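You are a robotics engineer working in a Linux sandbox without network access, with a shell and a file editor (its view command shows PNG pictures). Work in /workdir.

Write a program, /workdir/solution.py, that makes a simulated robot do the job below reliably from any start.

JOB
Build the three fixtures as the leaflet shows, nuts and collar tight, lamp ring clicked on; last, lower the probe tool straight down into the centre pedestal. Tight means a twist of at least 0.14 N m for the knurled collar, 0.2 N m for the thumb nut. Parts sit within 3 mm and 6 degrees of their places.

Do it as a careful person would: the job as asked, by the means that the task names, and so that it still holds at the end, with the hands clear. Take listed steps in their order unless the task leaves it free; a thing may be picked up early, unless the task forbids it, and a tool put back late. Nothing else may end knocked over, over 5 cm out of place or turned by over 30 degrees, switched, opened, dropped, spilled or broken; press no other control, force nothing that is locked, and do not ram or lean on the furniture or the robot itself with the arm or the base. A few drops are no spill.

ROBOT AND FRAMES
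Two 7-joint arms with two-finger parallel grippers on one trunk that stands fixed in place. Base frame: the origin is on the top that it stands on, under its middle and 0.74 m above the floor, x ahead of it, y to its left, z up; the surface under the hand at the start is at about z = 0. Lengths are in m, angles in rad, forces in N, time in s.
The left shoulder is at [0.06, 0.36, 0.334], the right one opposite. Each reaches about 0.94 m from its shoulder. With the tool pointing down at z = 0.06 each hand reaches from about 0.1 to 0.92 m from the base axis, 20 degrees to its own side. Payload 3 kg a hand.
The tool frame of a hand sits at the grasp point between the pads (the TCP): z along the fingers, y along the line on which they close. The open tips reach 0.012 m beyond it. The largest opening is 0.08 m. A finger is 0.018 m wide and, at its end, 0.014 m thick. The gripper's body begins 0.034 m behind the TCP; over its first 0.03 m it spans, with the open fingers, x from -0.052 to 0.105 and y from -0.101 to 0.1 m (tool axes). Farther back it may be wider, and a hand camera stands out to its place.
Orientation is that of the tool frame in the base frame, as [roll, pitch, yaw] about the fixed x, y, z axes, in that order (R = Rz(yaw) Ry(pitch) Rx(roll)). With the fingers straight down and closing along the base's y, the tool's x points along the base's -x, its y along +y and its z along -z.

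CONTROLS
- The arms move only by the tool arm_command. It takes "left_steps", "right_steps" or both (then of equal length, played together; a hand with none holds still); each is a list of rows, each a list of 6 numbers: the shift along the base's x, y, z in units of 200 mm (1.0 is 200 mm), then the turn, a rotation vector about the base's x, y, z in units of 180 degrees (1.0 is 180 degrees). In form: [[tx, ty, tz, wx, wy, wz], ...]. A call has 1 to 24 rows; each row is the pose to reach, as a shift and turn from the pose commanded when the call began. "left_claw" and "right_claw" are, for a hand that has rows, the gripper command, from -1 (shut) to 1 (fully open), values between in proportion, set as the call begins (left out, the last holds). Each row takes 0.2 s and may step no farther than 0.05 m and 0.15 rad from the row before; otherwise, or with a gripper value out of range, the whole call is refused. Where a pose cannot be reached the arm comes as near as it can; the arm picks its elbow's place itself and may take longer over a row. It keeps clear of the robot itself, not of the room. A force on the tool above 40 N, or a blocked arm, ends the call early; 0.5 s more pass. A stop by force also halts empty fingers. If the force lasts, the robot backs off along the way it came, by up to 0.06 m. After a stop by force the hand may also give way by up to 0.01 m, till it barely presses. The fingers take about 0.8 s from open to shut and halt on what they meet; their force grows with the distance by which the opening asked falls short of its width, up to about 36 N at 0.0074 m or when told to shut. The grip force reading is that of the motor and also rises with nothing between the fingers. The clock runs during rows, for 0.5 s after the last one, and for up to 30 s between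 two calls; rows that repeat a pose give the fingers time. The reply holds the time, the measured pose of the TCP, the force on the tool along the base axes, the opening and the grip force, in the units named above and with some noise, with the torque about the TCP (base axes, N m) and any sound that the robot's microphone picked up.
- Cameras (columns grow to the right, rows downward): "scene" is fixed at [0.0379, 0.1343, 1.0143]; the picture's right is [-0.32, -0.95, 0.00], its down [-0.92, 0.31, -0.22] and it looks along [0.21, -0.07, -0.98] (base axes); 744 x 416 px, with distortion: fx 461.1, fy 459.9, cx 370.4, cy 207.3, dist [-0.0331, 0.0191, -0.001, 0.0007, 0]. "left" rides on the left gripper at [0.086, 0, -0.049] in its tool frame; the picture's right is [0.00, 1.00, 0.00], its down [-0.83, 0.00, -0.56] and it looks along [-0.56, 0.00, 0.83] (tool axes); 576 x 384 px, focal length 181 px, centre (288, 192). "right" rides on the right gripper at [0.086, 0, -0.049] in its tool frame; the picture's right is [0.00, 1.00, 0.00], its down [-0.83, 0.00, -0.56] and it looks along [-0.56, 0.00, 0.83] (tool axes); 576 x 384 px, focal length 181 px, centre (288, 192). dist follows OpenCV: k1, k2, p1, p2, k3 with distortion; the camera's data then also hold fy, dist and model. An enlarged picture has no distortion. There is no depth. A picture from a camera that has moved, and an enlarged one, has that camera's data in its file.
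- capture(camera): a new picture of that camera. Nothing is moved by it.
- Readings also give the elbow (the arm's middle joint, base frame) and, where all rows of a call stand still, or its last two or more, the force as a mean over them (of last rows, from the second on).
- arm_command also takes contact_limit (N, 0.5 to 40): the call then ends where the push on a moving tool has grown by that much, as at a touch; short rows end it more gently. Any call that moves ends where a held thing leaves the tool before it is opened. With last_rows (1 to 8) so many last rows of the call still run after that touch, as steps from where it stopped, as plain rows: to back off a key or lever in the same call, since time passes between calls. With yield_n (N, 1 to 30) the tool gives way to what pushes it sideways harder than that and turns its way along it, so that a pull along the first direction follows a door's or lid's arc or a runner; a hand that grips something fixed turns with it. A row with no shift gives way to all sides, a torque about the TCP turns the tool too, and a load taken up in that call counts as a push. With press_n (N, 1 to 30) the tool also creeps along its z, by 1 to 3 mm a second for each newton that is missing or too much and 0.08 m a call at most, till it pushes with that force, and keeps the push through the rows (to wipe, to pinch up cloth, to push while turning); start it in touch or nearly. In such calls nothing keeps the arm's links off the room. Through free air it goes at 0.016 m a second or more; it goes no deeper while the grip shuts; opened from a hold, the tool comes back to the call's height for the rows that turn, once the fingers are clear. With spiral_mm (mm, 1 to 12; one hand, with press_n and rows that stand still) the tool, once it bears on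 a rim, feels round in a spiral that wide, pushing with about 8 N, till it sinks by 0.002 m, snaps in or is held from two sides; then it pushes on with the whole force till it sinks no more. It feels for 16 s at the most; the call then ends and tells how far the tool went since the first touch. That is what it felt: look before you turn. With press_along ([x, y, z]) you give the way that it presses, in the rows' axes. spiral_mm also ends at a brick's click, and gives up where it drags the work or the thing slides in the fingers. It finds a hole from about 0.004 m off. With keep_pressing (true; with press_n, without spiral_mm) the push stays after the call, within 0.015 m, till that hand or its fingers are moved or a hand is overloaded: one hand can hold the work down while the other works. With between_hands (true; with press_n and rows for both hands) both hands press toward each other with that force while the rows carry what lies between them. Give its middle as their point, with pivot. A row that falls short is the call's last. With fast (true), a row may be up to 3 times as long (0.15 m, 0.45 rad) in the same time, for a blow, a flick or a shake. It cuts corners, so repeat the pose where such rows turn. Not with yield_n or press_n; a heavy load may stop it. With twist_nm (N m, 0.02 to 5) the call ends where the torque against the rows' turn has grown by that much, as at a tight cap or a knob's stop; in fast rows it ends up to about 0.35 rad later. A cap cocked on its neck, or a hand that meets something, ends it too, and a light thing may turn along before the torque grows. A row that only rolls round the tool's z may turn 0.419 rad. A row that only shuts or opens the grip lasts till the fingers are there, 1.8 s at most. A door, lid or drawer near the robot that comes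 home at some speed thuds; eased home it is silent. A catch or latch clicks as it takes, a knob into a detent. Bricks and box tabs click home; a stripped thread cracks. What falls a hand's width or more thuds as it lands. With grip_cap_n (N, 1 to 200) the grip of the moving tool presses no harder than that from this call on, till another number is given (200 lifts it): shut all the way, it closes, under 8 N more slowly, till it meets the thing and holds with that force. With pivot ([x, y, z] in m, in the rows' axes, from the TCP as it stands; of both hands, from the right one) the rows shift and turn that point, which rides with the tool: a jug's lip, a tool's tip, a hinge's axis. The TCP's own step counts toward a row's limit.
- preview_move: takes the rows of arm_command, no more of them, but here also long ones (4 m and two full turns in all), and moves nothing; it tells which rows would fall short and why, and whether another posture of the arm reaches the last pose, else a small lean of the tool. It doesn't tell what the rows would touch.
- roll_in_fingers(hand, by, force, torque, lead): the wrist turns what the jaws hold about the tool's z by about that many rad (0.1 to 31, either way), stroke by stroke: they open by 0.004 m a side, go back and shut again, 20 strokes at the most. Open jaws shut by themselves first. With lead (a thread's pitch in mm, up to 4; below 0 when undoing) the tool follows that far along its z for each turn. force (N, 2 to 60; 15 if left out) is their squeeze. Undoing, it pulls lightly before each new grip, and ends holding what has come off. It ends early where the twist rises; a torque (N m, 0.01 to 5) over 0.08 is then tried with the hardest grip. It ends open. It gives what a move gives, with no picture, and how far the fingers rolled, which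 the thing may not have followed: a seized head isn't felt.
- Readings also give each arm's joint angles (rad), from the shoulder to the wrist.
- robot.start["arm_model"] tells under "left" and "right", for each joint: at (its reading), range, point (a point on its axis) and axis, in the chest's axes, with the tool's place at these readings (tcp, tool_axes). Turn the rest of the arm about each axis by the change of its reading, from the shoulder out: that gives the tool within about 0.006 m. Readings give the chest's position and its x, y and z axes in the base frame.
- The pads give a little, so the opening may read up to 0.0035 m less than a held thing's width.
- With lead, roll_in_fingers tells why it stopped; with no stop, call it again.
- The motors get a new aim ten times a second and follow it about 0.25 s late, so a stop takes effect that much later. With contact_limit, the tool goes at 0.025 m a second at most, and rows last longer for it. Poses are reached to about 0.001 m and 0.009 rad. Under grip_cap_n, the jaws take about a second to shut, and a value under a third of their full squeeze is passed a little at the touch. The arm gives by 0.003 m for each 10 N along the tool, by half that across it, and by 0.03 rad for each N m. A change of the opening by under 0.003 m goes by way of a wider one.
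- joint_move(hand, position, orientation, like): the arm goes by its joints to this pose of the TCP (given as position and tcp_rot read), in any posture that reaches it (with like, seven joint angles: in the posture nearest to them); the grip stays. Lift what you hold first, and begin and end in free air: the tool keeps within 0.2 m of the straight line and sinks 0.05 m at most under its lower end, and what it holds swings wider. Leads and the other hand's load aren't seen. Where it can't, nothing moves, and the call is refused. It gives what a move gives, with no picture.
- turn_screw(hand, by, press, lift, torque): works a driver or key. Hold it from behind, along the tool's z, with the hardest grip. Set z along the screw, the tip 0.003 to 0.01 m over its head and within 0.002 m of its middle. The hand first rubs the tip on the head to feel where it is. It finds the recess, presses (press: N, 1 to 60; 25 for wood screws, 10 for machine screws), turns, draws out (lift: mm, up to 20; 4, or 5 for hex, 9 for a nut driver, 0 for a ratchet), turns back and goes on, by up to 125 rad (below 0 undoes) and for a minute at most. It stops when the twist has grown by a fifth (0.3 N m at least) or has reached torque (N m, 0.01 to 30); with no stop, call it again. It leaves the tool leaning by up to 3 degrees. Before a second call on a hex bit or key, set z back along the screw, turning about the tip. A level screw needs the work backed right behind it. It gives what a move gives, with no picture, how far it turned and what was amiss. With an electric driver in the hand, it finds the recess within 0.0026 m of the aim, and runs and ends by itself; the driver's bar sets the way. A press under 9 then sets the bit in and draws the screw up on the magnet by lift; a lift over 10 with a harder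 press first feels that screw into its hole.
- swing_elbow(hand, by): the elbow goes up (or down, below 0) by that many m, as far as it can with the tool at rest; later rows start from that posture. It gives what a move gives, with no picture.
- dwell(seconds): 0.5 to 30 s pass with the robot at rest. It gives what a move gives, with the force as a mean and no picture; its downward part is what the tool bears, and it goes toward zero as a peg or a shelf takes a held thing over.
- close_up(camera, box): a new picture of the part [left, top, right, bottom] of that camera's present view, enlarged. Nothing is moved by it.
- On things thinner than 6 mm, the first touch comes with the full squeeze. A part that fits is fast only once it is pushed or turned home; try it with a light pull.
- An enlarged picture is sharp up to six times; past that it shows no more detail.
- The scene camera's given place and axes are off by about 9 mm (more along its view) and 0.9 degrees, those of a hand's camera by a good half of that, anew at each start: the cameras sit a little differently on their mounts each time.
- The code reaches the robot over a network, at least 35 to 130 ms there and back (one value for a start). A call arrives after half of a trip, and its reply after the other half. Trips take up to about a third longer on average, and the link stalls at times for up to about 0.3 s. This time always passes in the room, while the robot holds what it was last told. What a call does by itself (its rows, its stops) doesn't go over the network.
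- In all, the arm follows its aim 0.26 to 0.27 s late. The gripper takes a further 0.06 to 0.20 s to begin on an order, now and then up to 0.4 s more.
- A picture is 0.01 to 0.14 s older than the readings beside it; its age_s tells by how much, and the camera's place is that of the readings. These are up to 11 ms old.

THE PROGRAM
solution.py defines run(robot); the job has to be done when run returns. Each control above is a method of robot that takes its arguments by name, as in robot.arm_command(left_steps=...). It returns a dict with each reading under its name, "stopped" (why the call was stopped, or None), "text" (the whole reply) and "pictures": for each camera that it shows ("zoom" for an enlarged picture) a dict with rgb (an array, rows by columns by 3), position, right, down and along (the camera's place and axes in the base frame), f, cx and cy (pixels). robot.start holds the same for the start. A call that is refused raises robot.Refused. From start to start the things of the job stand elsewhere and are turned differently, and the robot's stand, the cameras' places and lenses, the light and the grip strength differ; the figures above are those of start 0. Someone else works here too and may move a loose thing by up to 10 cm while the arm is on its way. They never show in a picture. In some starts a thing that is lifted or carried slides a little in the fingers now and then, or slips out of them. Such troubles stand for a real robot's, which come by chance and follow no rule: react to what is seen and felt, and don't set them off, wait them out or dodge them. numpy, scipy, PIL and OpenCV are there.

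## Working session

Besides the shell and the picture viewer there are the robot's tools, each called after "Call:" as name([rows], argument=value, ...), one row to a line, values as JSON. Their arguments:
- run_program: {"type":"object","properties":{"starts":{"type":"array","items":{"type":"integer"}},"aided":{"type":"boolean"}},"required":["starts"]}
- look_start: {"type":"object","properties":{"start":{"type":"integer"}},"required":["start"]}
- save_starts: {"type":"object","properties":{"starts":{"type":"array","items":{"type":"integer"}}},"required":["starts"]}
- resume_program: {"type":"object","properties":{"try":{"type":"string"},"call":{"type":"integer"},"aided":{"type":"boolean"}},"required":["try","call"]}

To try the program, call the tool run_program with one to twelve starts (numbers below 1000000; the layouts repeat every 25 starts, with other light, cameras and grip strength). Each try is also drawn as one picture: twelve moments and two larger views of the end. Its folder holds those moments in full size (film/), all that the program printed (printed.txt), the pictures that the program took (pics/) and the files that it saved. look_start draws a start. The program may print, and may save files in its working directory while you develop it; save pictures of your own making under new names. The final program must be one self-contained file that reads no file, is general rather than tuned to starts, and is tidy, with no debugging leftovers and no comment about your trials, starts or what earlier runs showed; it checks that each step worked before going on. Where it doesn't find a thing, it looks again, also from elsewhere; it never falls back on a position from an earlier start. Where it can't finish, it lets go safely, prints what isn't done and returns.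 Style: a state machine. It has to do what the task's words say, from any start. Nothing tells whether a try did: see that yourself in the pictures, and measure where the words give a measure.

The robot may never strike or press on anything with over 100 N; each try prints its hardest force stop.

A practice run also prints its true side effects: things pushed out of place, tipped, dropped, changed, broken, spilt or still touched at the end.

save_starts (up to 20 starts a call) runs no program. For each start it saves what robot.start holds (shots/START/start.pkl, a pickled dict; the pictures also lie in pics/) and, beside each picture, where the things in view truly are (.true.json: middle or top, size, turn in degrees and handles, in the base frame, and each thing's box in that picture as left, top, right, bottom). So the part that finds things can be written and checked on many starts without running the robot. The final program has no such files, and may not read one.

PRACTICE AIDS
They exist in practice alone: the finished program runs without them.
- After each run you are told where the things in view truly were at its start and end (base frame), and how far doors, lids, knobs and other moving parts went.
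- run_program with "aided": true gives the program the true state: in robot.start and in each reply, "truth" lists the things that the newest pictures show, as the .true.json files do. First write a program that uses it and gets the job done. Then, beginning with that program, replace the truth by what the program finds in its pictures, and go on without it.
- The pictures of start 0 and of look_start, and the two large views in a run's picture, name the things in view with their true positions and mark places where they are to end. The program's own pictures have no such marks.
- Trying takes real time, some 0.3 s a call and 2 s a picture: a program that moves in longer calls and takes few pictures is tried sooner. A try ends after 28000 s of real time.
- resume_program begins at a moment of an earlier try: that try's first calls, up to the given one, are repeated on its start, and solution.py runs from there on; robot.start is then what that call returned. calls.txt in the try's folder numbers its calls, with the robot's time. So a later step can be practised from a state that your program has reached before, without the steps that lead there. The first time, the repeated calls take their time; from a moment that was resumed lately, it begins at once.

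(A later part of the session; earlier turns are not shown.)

```bash
cd /workdir && ls && wc -l src/*.py && cat build.sh && cat src/a_head.py src/b_parts.py
```

```text
__pycache__
body.py
build.sh
cache
cal0.py
dev.py
ed.py
hooks.py
k2.py
kin.py
lg
lib0.py
lq
meas.py
meas2.py
meas3.py
meas4.py
mont.py
mount0.pkl
mounts.pkl
pics
runs
shots
solution.py
src
src_029
start0
t1.py
t2.py
t3.py
t4.py
t5.py
t6.py
t7.py
v
vis0.py
x.py
  174 src/a_head.py
  103 src/b_parts.py
  242 src/c_fit.py
  213 src/d_find.py
  253 src/e_arm.py
  331 src/f_plan.py
  426 src/g_job.py
 1742 total
#!/bin/bash
# build.sh clean | build.sh [-r statefile] [extra.py]
cd /workdir
if [ "$1" = clean ]; then cat src/[a-y]_*.py > solution.py; exit; fi
cat src/[a-y]_*.py hooks.py > solution.py
if [ "$1" = -r ]; then python3 -c "
import base64,zlib,sys
print('RESUME =',repr(base64.b64encode(zlib.compress(open('$2','rb').read())).decode()))" >> solution.py
n=$(basename $2 .pkl | sed 's/state0*//'); grep "^S$n " $(dirname $2)/log.txt; shift 2; fi
[ -n "$1" ] && cat $1 >> solution.py
python3 -m py_compile solution.py
"""Builds the three fixtures of the FIXTURE ROW leaflet with two arms and their hand cameras."""
from collections import namedtuple
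from copy import copy
from enum import Enum
from itertools import chain, islice

import cv2
import numpy as np
from scipy.optimize import least_squares
from scipy.spatial import cKDTree
from scipy.spatial.transform import Rotation

MM = 0.001
DEG = np.pi / 180
UP = np.array([0.0, 0.0, 1.0])
HANDS = ("left", "right")


# ---------------------------------------------------------------- geometry

def turn(vector):
    return Rotation.from_rotvec(vector).as_matrix()


def turn_of(matrix):
    return Rotation.from_matrix(matrix).as_rotvec()


def wrap(angle, period=2 * np.pi):
    return (angle + period / 2) % period - period / 2


def unit(vector):
    return vector / np.linalg.norm(vector, axis=-1, keepdims=True)


class Pose:
    """A rigid placement: a position p and a rotation R."""

    def __init__(self, p=(0, 0, 0), R=None):
        self.p = np.array(p, float)
        self.R = np.eye(3) if R is None else R

    @staticmethod
    def level(p, yaw):
        return Pose(p, turn(UP * yaw))

    def __mul__(self, other):
        return Pose(self.p + self.R @ other.p, self.R @ other.R)

    def inv(self):
        return Pose(-self.p @ self.R, self.R.T)

    def to_world(self, points):
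        return np.asarray(points) @ self.R.T + self.p

    def to_local(self, points):
        return (np.asarray(points) - self.p) @ self.R

    def shifted(self, offset):
        return Pose(self.p + offset, self.R)

    def turned(self, rotation, about):
        """The pose turned by a rotation vector in its own axes, about a point in its own frame."""
        R = turn(rotation)
        return self * Pose(about - R @ about, R)

    @property
    def yaw(self):
        return np.arctan2(self.R[1, 0] - self.R[0, 1], self.R[0, 0] + self.R[1, 1])

    @property
    def tilt(self):
        return np.arccos(np.clip(self.R[2, 2], -1, 1))


class Prism:
    """An upright prism with a rounded-rectangle outline, given in mm.

    kind: "solid" has edges and hides things, "bulk" only hides things,
    "rim" is the mouth of a hole, "under" one in the underside, and "line" is a printed outline.
    """

    def __init__(self, kind, u, v, half_u, half_v, corner, low, high):
        self.kind = kind
        self.centre = np.array([u, v]) * MM
        self.half = np.array([half_u, half_v]) * MM
        self.corner, self.low, self.high = corner * MM, low * MM, high * MM

    def outline(self, spacing):
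        """Points round the outline and the outward normal at each."""
        a, b = self.half - self.corner
        points, normals = [], []
        for k, (su, sv) in enumerate(((1, 1), (-1, 1), (-1, -1), (1, -1))):
            if self.corner > 0.4 * MM:
                n = max(int(self.corner * np.pi / 2 / spacing), 5 if max(a, b) < 1e-6 else 1)
                angle = (k + (np.arange(n) + 0.5) / n) * np.pi / 2
                normals.append(np.c_[np.cos(angle), np.sin(angle)])
                points.append([su * a, sv * b] + self.corner * normals[-1])
            normal = np.array([(su - sv) / 2, (su + sv) / 2])
            half_side, along = (a, [1, 0]) if normal[1] else (b, [0, 1])
            n = int(2 * half_side / spacing + 0.5)
            if n:
                steps = ((np.arange(n) + 0.5) / n * 2 - 1) * half_side
                normals.append(np.tile(normal, (n, 1)))
                points.append(normal * self.half + steps[:, None] * along)
        return np.vstack(points) + self.centre, np.vstack(normals)

    def distance(self, points):
        """Signed distance of points (last axis x, y, z) from the prism."""
        q = np.abs(points[..., :2] - self.centre) - (self.half - self.corner)
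        side = np.linalg.norm(np.maximum(q, 0), axis=-1) + np.minimum(q.max(-1), 0) - self.corner
        ends = np.maximum(self.low - points[..., 2], points[..., 2] - self.high)
        return np.hypot(np.maximum(side, 0), np.maximum(ends, 0)) + np.minimum(np.maximum(side, ends), 0)


def box(half_u, half_v, corner, low, high, u=0, v=0, kind="solid"):
    return Prism(kind, u, v, half_u, half_v, corner, low, high)


def rod(radius, low, high, u=0, v=0, kind="solid"):
    return Prism(kind, u, v, radius, radius, radius, low, high)


def hole(radius, z, u=0, v=0):
    return Prism("rim", u, v, radius, radius, radius, z, z)


def bore(radius, u=0, v=0):
    return Prism("under", u, v, radius, radius, radius, 0, 0)


def pocket(half_u, half_v, corner, z, u=0, v=0, kind="rim"):
    return Prism(kind, u, v, half_u, half_v, corner, z, z)


def bodies(shape):
    return [prism for prism in shape if prism.kind in ("solid", "bulk")]


def shape_size(shape):
    """How far the shape reaches from its upright axis."""
    return max(np.linalg.norm(np.abs(p.centre) + p.half - p.corner) + p.corner for p in shape)


def moved(shape, u, z):
    """A copy of the shape, shifted by so many mm."""
    return [Prism(p.kind, p.centre[0] / MM + u, p.centre[1] / MM, *p.half / MM, p.corner / MM, p.low / MM + z, p.high / MM + z)
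            for p in shape]


def skin(shape, spacing=3 * MM):
    """Points spread over the walls and tops of a shape."""
    points = []
    for prism in bodies(shape):
        rim = prism.outline(spacing)[0]
        for z in np.linspace(prism.low, prism.high, int((prism.high - prism.low) / (8 * MM)) + 2):
            points.append(np.c_[rim, np.full(len(rim), z)])
        top = step_grid(*((half, 8 * MM) for half in prism.half), 0) + np.r_[prism.centre, prism.high]
        points.append(top[prism.distance(top) < 1e-6])
    return np.vstack(points)


def distance(shape, points):
    """Signed distance of each point from the shape."""
    return np.min([prism.distance(points) for prism in bodies(shape)], 0)


def step_grid(*ranges):
    """All combinations of the ranges, each a (limit, stride) pair or 0."""
    lines = [np.arange(-round(r[0] / r[1]), round(r[0] / r[1]) + 1) * r[1] if r else [0.0] for r in ranges]
    return np.stack(np.meshgrid(*lines, indexing="ij"), -1).reshape(-1, len(ranges))


# ---------------------------------------------------------------- the things of the job
# Sizes in mm. A thing's frame has its origin under its middle, u along the row and v away from the robot.

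class Kind:
    """What a thing looks like.

    face: the height of the outline by which it is searched for.
    period: the turn after which it looks the same (0 for a round thing).
    paint: a prism inside it, on whose outline the colour is read.
    tint: its colour against the table's, as log red/green and log blue/green.
    topples: the turns about u and v, in degrees, after which it can also lie still.
    """

    def __init__(self, name, shape, face=0, period=360, paint=None, tint=(0, 0), topples=()):
        self.name, self.shape, self.paint, self.tint = name, shape, paint, np.array(tint)
        self.face, self.period = face * MM, period * DEG
        self.height = max(prism.high for prism in shape)
        self.middle = UP * self.height / 2
        self.size = shape_size(shape)
        self.reach = np.hypot(self.size, self.height / 2)
        self.skin = skin(shape)
        self.toppled = [self.grounded(Pose(-self.middle).turned(np.r_[angles, 0] * DEG, self.middle)) for angles in topples]

    def grounded(self, pose, level=0.0):
        """The pose shifted up or down so that the thing's lowest point is at this level."""
        return pose.shifted(UP * (level - self.lowest(pose)))

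    def lowest(self, pose):
        return pose.to_world(self.skin)[:, 2].min()


SIDE, OVER = (90, 0), (180, 0)
RUST, BRASS, RED = (0.6, -0.38), (0.22, -0.7), (1.2, 0.08)
BASE_PLATE = Kind("base plate", [
    box(178.4, 58.3, 0, 0, 12, v=0.6), pocket(46.7, 26.7, 0, 12, u=-118, kind="line"),
    pocket(31.7, 40.75, 0, 12, v=11, kind="line"), pocket(52.7, 26.7, 0, 12, u=122, kind="line"),
    rod(2.5, 12, 20.5, -158, -18, "bulk"), rod(2.5, 12, 22, -22.2, 0, "bulk"), rod(2.5, 12, 22, 22.2, 0, "bulk"),
    rod(2.5, 12, 19.5, 106, 0, "bulk"), rod(3, 12, 37, -86.2, 0, "bulk"), rod(3, 12, 38, 158.7, 0, "bulk")],
    12, 360, pocket(170, 50, 0, 10))
PARTS_RACK = Kind("parts rack", [box(84.5, 16.5, 0, 3, 13.5), box(98.5, 16.6, 0, 0, 3)],
                  13.5, 180, pocket(80, 13, 0, 8), RUST)
TOOL_RACK = Kind("tool rack", [box(84, 14, 0, 38.4, 49.5), box(98, 14, 0, 0, 3),
                               box(3, 14, 0, 3, 38.4, u=-81), box(3, 14, 0, 3, 38.4, u=81)],
                 49.5, 180, pocket(80, 11, 0, 42), RUST)
LEAFLET = Kind("leaflet", [box(210, 148.5, 0, -1, 0, v=148.5)])
LEAFLET_SLOPE = 62 * DEG
STAND = Kind("plate stand", [box(28, 15, 0, 0, 3), box(2, 15, 0, 3, 11, u=-11), box(2, 15, 0, 3, 11, u=11)],
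             3, 180, pocket(25, 12, 0, 2), RUST)

ROTARY = Kind("rotary base", [
    box(46, 26, 3, 0, 12), hole(10.3, 12, -14), hole(3.7, 12, 32), hole(2.8, 12, -40, -18),
    rod(1.9, 12, 16.3, -30, 12), rod(1.9, 12, 16.3, 2, -12)], 12, 360, pocket(42, 22, 0, 9), topples=[(180, 0)])
NEST = Kind("nest base", [
    box(51.8, 25.9, 3, 0, 12.6), pocket(31.4, 20.45, 0, 12.6, u=-16), hole(3, 8.6, -16), hole(3.55, 12.6, 36.5)],
    12.6, 360, pocket(48, 22, 0, 9), topples=[OVER])
PEDESTAL = Kind("pedestal block", [
    box(30.4, 39.9, 3, 0, 5.1), box(13.4, 13.4, 0, 5.1, 33.5, v=-11), rod(11, 33.5, 39.7, 0, -11),
    hole(8.85, 39.7, 0, -11), rod(9.1, 5.1, 15, 0, 25.3), hole(7.5, 15, 0, 25.3),
    hole(3.1, 5.1, -22.5, -11), hole(3.1, 5.1, 22.5, -11)], 5.1, 360, pocket(27, 36, 0, 4),
    topples=[(65, 0), (0, 64), (0, -64)])
HOUSING = Kind("reader housing", [
    box(30.8, 19.9, 4, 0, 14.4), pocket(26.9, 16, 2, 14.4), hole(2.9, 12.9, 16, 5)],
    14.4, 360, pocket(26, 16, 0, 12), (0.12, -0.7), [OVER])
STEEL = Kind("steel plate", [
    box(21.8, 18.9, 2, 0, 4.9), hole(10.7, 4.9), hole(2.75, 4.9, -16, 12), hole(2.75, 4.9, 16, -12)],
    4.9, 180, pocket(18, 15, 8, 4), topples=[OVER])
NUTS = [Kind(name, [rod(12.2, 7, 16.9), hole(3.25, 16.9), rod(7.4, 0, 7)], 16.9, 0, hole(8, 15), BRASS, [SIDE, OVER])
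        for name in ("first thumb nut", "second thumb nut")]
BLUE_RING = Kind("blue ring", [rod(14.9, 0, 9), hole(10.95, 9)], 9, 0, hole(13, 8), (-0.68, 0.56), [SIDE])
LAMP_RING = Kind("lamp ring", [rod(11.3, 0, 10), hole(3.1, 10)], 10, 0, hole(7.5, 9), RED, [SIDE, OVER])
COLLAR = Kind("knurled collar", [rod(13.6, 0, 13), hole(8.75, 13)], 13, 0, hole(11.2, 12), topples=[SIDE, OVER])
CELL = Kind("green cell", [rod(7.05, 0, 23.6), rod(2.15, 23.6, 25)], 23.6, 0, hole(3, 22), topples=[SIDE])
CHROME = Kind("chrome barrel", [rod(9.9, 0, 36), hole(7.15, 36)], 36, 0, hole(8.5, 35), topples=[SIDE, OVER])
CORE = Kind("brass core", [rod(8.9, 23.7, 30.8), pocket(1.75, 4.5, 0, 30.8), rod(6.8, 0, 23.7)],
            30.8, 180, hole(6.5, 29), BRASS, [(85, 0), OVER])
CONTACT = Kind("spring contact", [rod(5.4, 0, 37), rod(1.7, 37, 40.3)], 37, 0, hole(3.5, 25), RED, [SIDE])
BARREL = Kind("pedestal barrel", [rod(8.5, 0, 62), hole(2.5, 62)], 62, 0, hole(5.5, 60), topples=[SIDE, OVER])
PROBE = Kind("probe tool", [
    box(14.6, 9.9, 3.5, 51.5, 64), box(9.1, 7.8, 0, 47, 51.5), box(6.35, 6.35, 0, 35.4, 47), rod(1.1, 0, 35.4),
    pocket(3.8, 5.7, 0, 64, u=-8.3), pocket(3.8, 5.7, 0, 64, u=8.3), box(20.5, 1.5, 0, 54, 58, kind="bulk")],
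    64, 180, pocket(11, 7, 0, 60), topples=[SIDE, (80, 0), OVER])
KEY = Kind("key tool", [
    box(15.7, 10.7, 3.5, 45.2, 61.3), box(10.8, 9.1, 0, 39.6, 45.2), box(8.35, 8.35, 0, 24.5, 39.6),
    box(1.33, 3.9, 0, 0, 24.5), pocket(3.8, 5.7, 0, 61.3, u=-9.5), pocket(3.8, 5.7, 0, 61.3, u=9.5),
    box(21.5, 1.5, 0, 50, 54, kind="bulk")], 61.3, 180, pocket(12, 8, 0, 57), topples=[SIDE, (82, 0), OVER])
STYLUS = Kind("stylus tool", [
    box(13.8, 10.35, 3.5, 53.6, 68.7), box(8.9, 8.9, 0, 49, 53.6), box(7.1, 7.1, 0, 38, 49), rod(2.44, 0, 38),
    pocket(3.8, 5.7, 0, 68.7, u=-7.55), pocket(3.8, 5.7, 0, 68.7, u=7.55), box(19.5, 1.5, 0, 58, 62, kind="bulk")],
    68.7, 180, pocket(10, 7, 0, 64), topples=[SIDE, (82, 0), OVER])
TOOLS = (PROBE, KEY, STYLUS)

# What each rack holds: the part, its place along the rack and the height of its foot.
SLOTS = {PARTS_RACK: ((CHROME, -63, 4), (CORE, -21, 4), (CONTACT, 21, 4), (BARREL, 63, 4)),
         TOOL_RACK: ((PROBE, -56, 14.5), (KEY, 0, 25.5), (STYLUS, 56, 12))}


class Thing:
    """A thing of some kind and where it was last seen."""

    def __init__(self, kind, pose):
        self.kind, self.pose, self.points = kind, pose, pose.to_world(kind.skin)
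```

```bash
cd /workdir && cat src/c_fit.py
```

```text
# ---------------------------------------------------------------- pictures and edge fitting

class View:
    """One picture, with the place of the hand that took it and of the camera on that hand."""

    def __init__(self, picture, hand, mount, blockers=()):
        self.f = picture["f"]
        self.middle = np.array([picture["cx"], picture["cy"]]) - 0.5
        self.size = np.array(picture["rgb"].shape[1::-1])
        self.hand, self.camera = hand, hand * mount
        self.blockers = list(blockers)
        self.smooth = cv2.GaussianBlur(picture["rgb"].astype(np.float32), (0, 0), 0.8)
        self.grey = np.median(np.log(self.smooth[::6, ::6].reshape(-1, 3) + 8), 0)

    def behind(self, blockers):
        """The same view, with more things (pose, shape) in the way."""
        view = copy(self)
        view.blockers = self.blockers + blockers
        return view

    def project(self, points, camera=None):
        q = (camera or self.camera).to_local(points)
        depth = np.maximum(q[..., 2], 1e-3)
        return self.middle + self.f * q[..., :2] / depth[..., None], depth

    def inside(self, pixels, margin=2):
        return ((pixels >= margin) & (pixels <= self.size - 1 - margin)).all(-1)

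    def sample(self, pixels, image=None):
        pixels = np.clip(pixels, -9, 9999).astype(np.float32)
        flat = pixels.reshape(len(pixels), -1, 2)
        image = self.smooth if image is None else image
        found = cv2.remap(image, flat, None, cv2.INTER_LINEAR, borderMode=cv2.BORDER_REPLICATE)
        return found.reshape(pixels.shape[:-1] + image.shape[2:])

    def on_plane(self, pixels, z):
        rays = np.c_[(np.atleast_2d(pixels) - self.middle) / self.f, np.ones(len(np.atleast_2d(pixels)))]
        rays = rays @ self.camera.R.T
        return self.camera.p + rays * ((z - self.camera.p[2]) / rays[:, 2:])


def given_camera(picture):
    axes = np.array([picture["right"], picture["down"], picture["along"]], float).T
    return Pose(picture["position"], Rotation.from_matrix(axes).as_matrix())


RAY_STEPS = np.array([1.2, 2.2, 3.5, 5, 7, 10, 13, 17, 21, 26, 32, 38, 45, 53, 62, 72]) * MM


def hidden(points, eye, pose, shape, margin):
    """Which points the shape at this pose hides from the eye."""
    samples = points[:, None] + unit(eye - points)[:, None] * RAY_STEPS[:, None]
    local = pose.to_local(samples)
    covered = np.zeros(len(points), bool)
    for prism in bodies(shape):
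        covered |= prism.distance(local).min(1) < margin
    return covered


def visible_edges(shape, pose, view, spacing):
    """The shape's edge points that the view sees: points and tangents (part frame), prism numbers."""
    eye = pose.to_local(view.camera.p)
    points, tangents, owners = [], [], []
    for number, prism in enumerate(shape):
        if prism.kind == "bulk":
            continue
        xy, normals = prism.outline(spacing)
        along = np.c_[-normals[:, 1], normals[:, 0], np.zeros(len(xy))]
        facing = ((eye[:2] - xy) * normals).sum(1) > 0.15 * np.abs(eye[2] - prism.low)
        every = np.ones(len(xy), bool)
        face_on = (eye[2] > prism.high) != (prism.kind == "under")
        rings = [(prism.high, every if face_on else facing & (prism.kind == "solid"))]
        if prism.kind == "solid":
            rings.append((prism.low, facing if eye[2] > prism.low else every))
            fine, outward = prism.outline(0.15 * MM if prism.corner > 0.4 * MM else spacing)
            if (np.abs(eye[:2] - prism.centre) > prism.half).any():
                ahead = prism.centre - eye[:2]
                rays = fine - eye[:2]
                bearing = np.arctan2(rays @ [-ahead[1], ahead[0]], rays @ ahead)
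                heights = np.arange(prism.low + 0.8 * MM, prism.high - 0.7 * MM, spacing)
                if np.linalg.norm(ahead) > 0.3 * abs(eye[2] - prism.high):
                    for k in (bearing.argmin(), bearing.argmax()):
                        points.append(np.c_[np.tile(fine[k], (len(heights), 1)), heights])
                        tangents.append(np.tile(UP, (len(heights), 1)))
                        owners.append(np.full(len(heights), number))
        for z, keep in rings:
            points.append(np.c_[xy, np.full(len(xy), z)][keep])
            tangents.append(along[keep])
            owners.append(np.full(keep.sum(), number))
    points, tangents, owners = np.vstack(points), np.vstack(tangents), np.concatenate(owners)
    world = pose.to_world(points)
    recessed = np.array([prism.kind == "rim" for prism in shape])[owners] & (distance(shape, points) < -MM)
    keep = view.inside(view.project(world)[0], 4) & (recessed | ~hidden(world, view.camera.p, pose, shape, -0.25 * MM))
    for other_pose, other_shape in view.blockers:
        keep &= ~hidden(world, view.camera.p, other_pose, other_shape, 0.5 * MM)
    return points[keep], tangents[keep], owners[keep]


class Edges:
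    """The edge strength across each visible edge point of a shape in one view."""

    def __init__(self, shape, pose, view, reach, spacing):
        self.view = view
        self.points, tangents, self.owners = visible_edges(shape, pose, view, spacing)
        if len(self.points) == 0:
            return
        world = pose.to_world(self.points)
        self.pixels, depth = view.project(world)
        along = unit(view.project(world + tangents @ pose.R.T * 0.1 * MM)[0] - self.pixels + 1e-9)
        self.normals = along[:, ::-1] * [1, -1]
        self.scale = depth / view.f
        width = min(reach / np.median(self.scale) + 1.5, 110)
        self.offsets = np.arange(-round(2 * width), round(2 * width) + 1) / 2
        wide = np.arange(-round(2 * width) - 6, round(2 * width) + 7) / 2
        spots = self.pixels[:, None] + wide[:, None] * self.normals[:, None]
        profile = sum(view.sample(spots + k * along[:, None]) for k in (-1.5, 0, 1.5)) / 3
        before, after = profile[:, 3:-9], profile[:, 9:-3]
        self.response = np.linalg.norm(after - before, axis=-1)
        level = np.maximum(np.linalg.norm(before, axis=-1), np.linalg.norm(after, axis=-1))
        self.strength = self.response / (level + 40)
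        printed = np.array([prism.kind == "line" for prism in shape])[self.owners]
        if printed.any():
            grey = profile[printed].mean(-1)
            self.response[printed] = (grey[:, :-12] + grey[:, 12:]) / 2 - grey[:, 6:-6]
            sides = np.minimum(grey[:, :-12], grey[:, 12:])
            self.strength[printed] = np.maximum(sides - grey[:, 6:-6], 0) / (sides + 25)
        self.strength[~view.inside(spots[:, 6:-6])] = 0

    def match(self, reach):
        """For each point the best edge near it: its pixel and how much it counts."""
        r, rows = self.response, np.arange(len(self.points))
        peak = np.zeros(r.shape, bool)
        peak[:, 1:-1] = (r[:, 1:-1] >= r[:, :-2]) & (r[:, 1:-1] > r[:, 2:])
        distance = self.offsets * self.scale[:, None]
        width = np.maximum(reach, 1.5 * self.scale)[:, None]
        merit = peak * self.strength / (self.strength + 0.25) * np.exp(-(distance / width) ** 2)
        k = np.clip(merit.argmax(1), 1, r.shape[1] - 2)
        left, top, right = r[rows, k - 1], r[rows, k], r[rows, k + 1]
        nudge = np.clip((left - right) / np.minimum(2 * (left - 2 * top + right), -1e-6), -0.5, 0.5)
        self.found = self.pixels + (self.offsets[k] + nudge / 2)[:, None] * self.normals
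        self.weight = np.clip((self.strength[rows, k] - 0.025) / 0.07, 0, 1) * peak[rows, k]

    def errors(self, pose, camera=None):
        pixels = self.view.project(pose.to_world(self.points), camera)[0]
        return ((pixels - self.found) * self.normals).sum(1) * self.scale


def nudged(pose, step, axes, pivot):
    """The pose shifted and turned by a step of six numbers, given along axes and about a pivot."""
    R = turn(axes @ step[3:])
    return Pose(pivot + R @ (pose.p - pivot) + axes @ step[:3], R @ pose.R)


class Fit:
    """A fitted pose, with the share of the expected edges that the pictures confirm."""

    def __init__(self, pose, support, count):
        self.pose, self.support, self.count = pose, support, count


def fit_shape(shape, guess, views, spread, reach=1.5 * MM, axes=None, pivot=None):
    """Fits a shape to the edges in the views. spread: how far each of the six freedoms may be off."""
    axes = np.eye(3) if axes is None else axes
    pivot = guess.p if pivot is None else pivot
    spread = np.maximum(np.array(spread, float), 1e-7)
    spacing = np.clip(shape_size(shape) / 25, 0.6 * MM, 5 * MM)
    step = np.zeros(6)
    reaches = [r for r in np.array([5, 3, 2, 1.2, 0.8]) * MM if r < reach]
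    for reach in [reach] + reaches + [0.5 * MM, 0.4 * MM]:
        pose = nudged(guess, step, axes, pivot)
        sets = [Edges(shape, pose, view, 1.5 * reach, spacing) for view in views]
        sets = [edges for edges in sets if len(edges.points)]
        if not sets:
            return Fit(guess, 0.0, 0)
        for edges in sets:
            edges.match(reach)
        weight = np.concatenate([edges.weight for edges in sets])
        pixel = np.concatenate([edges.scale for edges in sets])

        def errors(trial):
            placed = nudged(guess, trial, axes, pivot)
            return np.concatenate([edges.errors(placed) for edges in sets])

        error = errors(step)
        slope = np.array([errors(step + 1e-5 * e) - error for e in np.eye(6)]).T / 1e-5
        noise = np.maximum(reach / 2.5, 0.6 * pixel)
        change = np.zeros(6)
        for _ in range(6):
            w = 0.15 * weight / (noise ** 2 + (error + slope @ change) ** 2)
            system = slope.T @ (slope * w[:, None]) + np.diag(spread ** -2)
            change = np.linalg.solve(system, -slope.T @ (w * error) - step / spread ** 2)
        step = step + change
    close = np.abs(errors(step)) < np.maximum(0.45 * MM, 1.1 * pixel)
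    return Fit(nudged(guess, step, axes, pivot), float(np.mean(close * np.minimum(2 * weight, 1))), len(close))


def scan_shape(shape, guess, views, steps, axes=None, pivot=None, keep=1):
    """Tries many small steps (rows of six numbers) and returns the poses whose edges match best."""
    axes = np.eye(3) if axes is None else axes
    pivot = guess.p if pivot is None else pivot
    size = shape_size(shape)
    score = np.zeros(len(steps))
    for view in views:
        points, tangents, _ = visible_edges(shape, guess, view, max(size / 14, MM))
        if len(points) == 0:
            continue
        world = guess.to_world(points)
        pixels, depth = view.project(world)
        along = unit(view.project(world + tangents @ guess.R.T * 0.1 * MM)[0] - pixels + 1e-9)
        doubled = np.c_[along[:, 1] ** 2 - along[:, 0] ** 2, -2 * along[:, 0] * along[:, 1]]
        field = edge_field(view.smooth, max(0.45 * MM * view.f / np.median(depth), 0.7))
        for rotation in np.unique(steps[:, 3:], axis=0):
            chosen = np.flatnonzero((steps[:, 3:] == rotation).all(1))
            turned = nudged(guess, np.r_[0, 0, 0, rotation], axes, pivot).to_world(points)
            spots = view.project(turned + (steps[chosen, :3] @ axes.T)[:, None])[0]
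            agree = (view.sample(spots, field) * doubled).sum(-1) * view.inside(spots, 0)
            score[chosen] += np.maximum(agree, 0).mean(1)
    weights = np.array([1, 1, 1, size, size, size])
    best = []
    while len(best) < keep and score.max() > -1:
        k = score.argmax()
        best.append(nudged(guess, steps[k], axes, pivot))
        score[np.linalg.norm((steps - steps[k]) * weights, axis=1) < 2.2 * MM] = -1
    return best or [guess]


def edge_field(image, blur):
    """Edge direction at each pixel as a doubled angle, its length saturating with contrast."""
    gx, gy = (cv2.Sobel(image, cv2.CV_32F, *d, ksize=3, scale=0.125) for d in ((1, 0), (0, 1)))
    xx, yy, xy = (gx * gx).sum(-1), (gy * gy).sum(-1), (gx * gy).sum(-1)
    floor = (0.03 * np.linalg.norm(image, axis=-1) + 1.5) ** 2
    field = np.dstack([xx - yy, 2 * xy]) / (xx + yy + floor)[..., None]
    return cv2.GaussianBlur(field.astype(np.float32), (0, 0), blur)


def search_shape(shape, guess, views, steps, spread, axes=None, pivot=None, keep=3):
    """A scan followed by a fit of its best results."""
    starts = scan_shape(shape, guess, views, steps, axes, pivot, keep)
    fits = [fit_shape(shape, start, views, spread, 1.2 * MM, axes, pivot) for start in starts]
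    return max(fits, key=lambda fit: fit.support)
```

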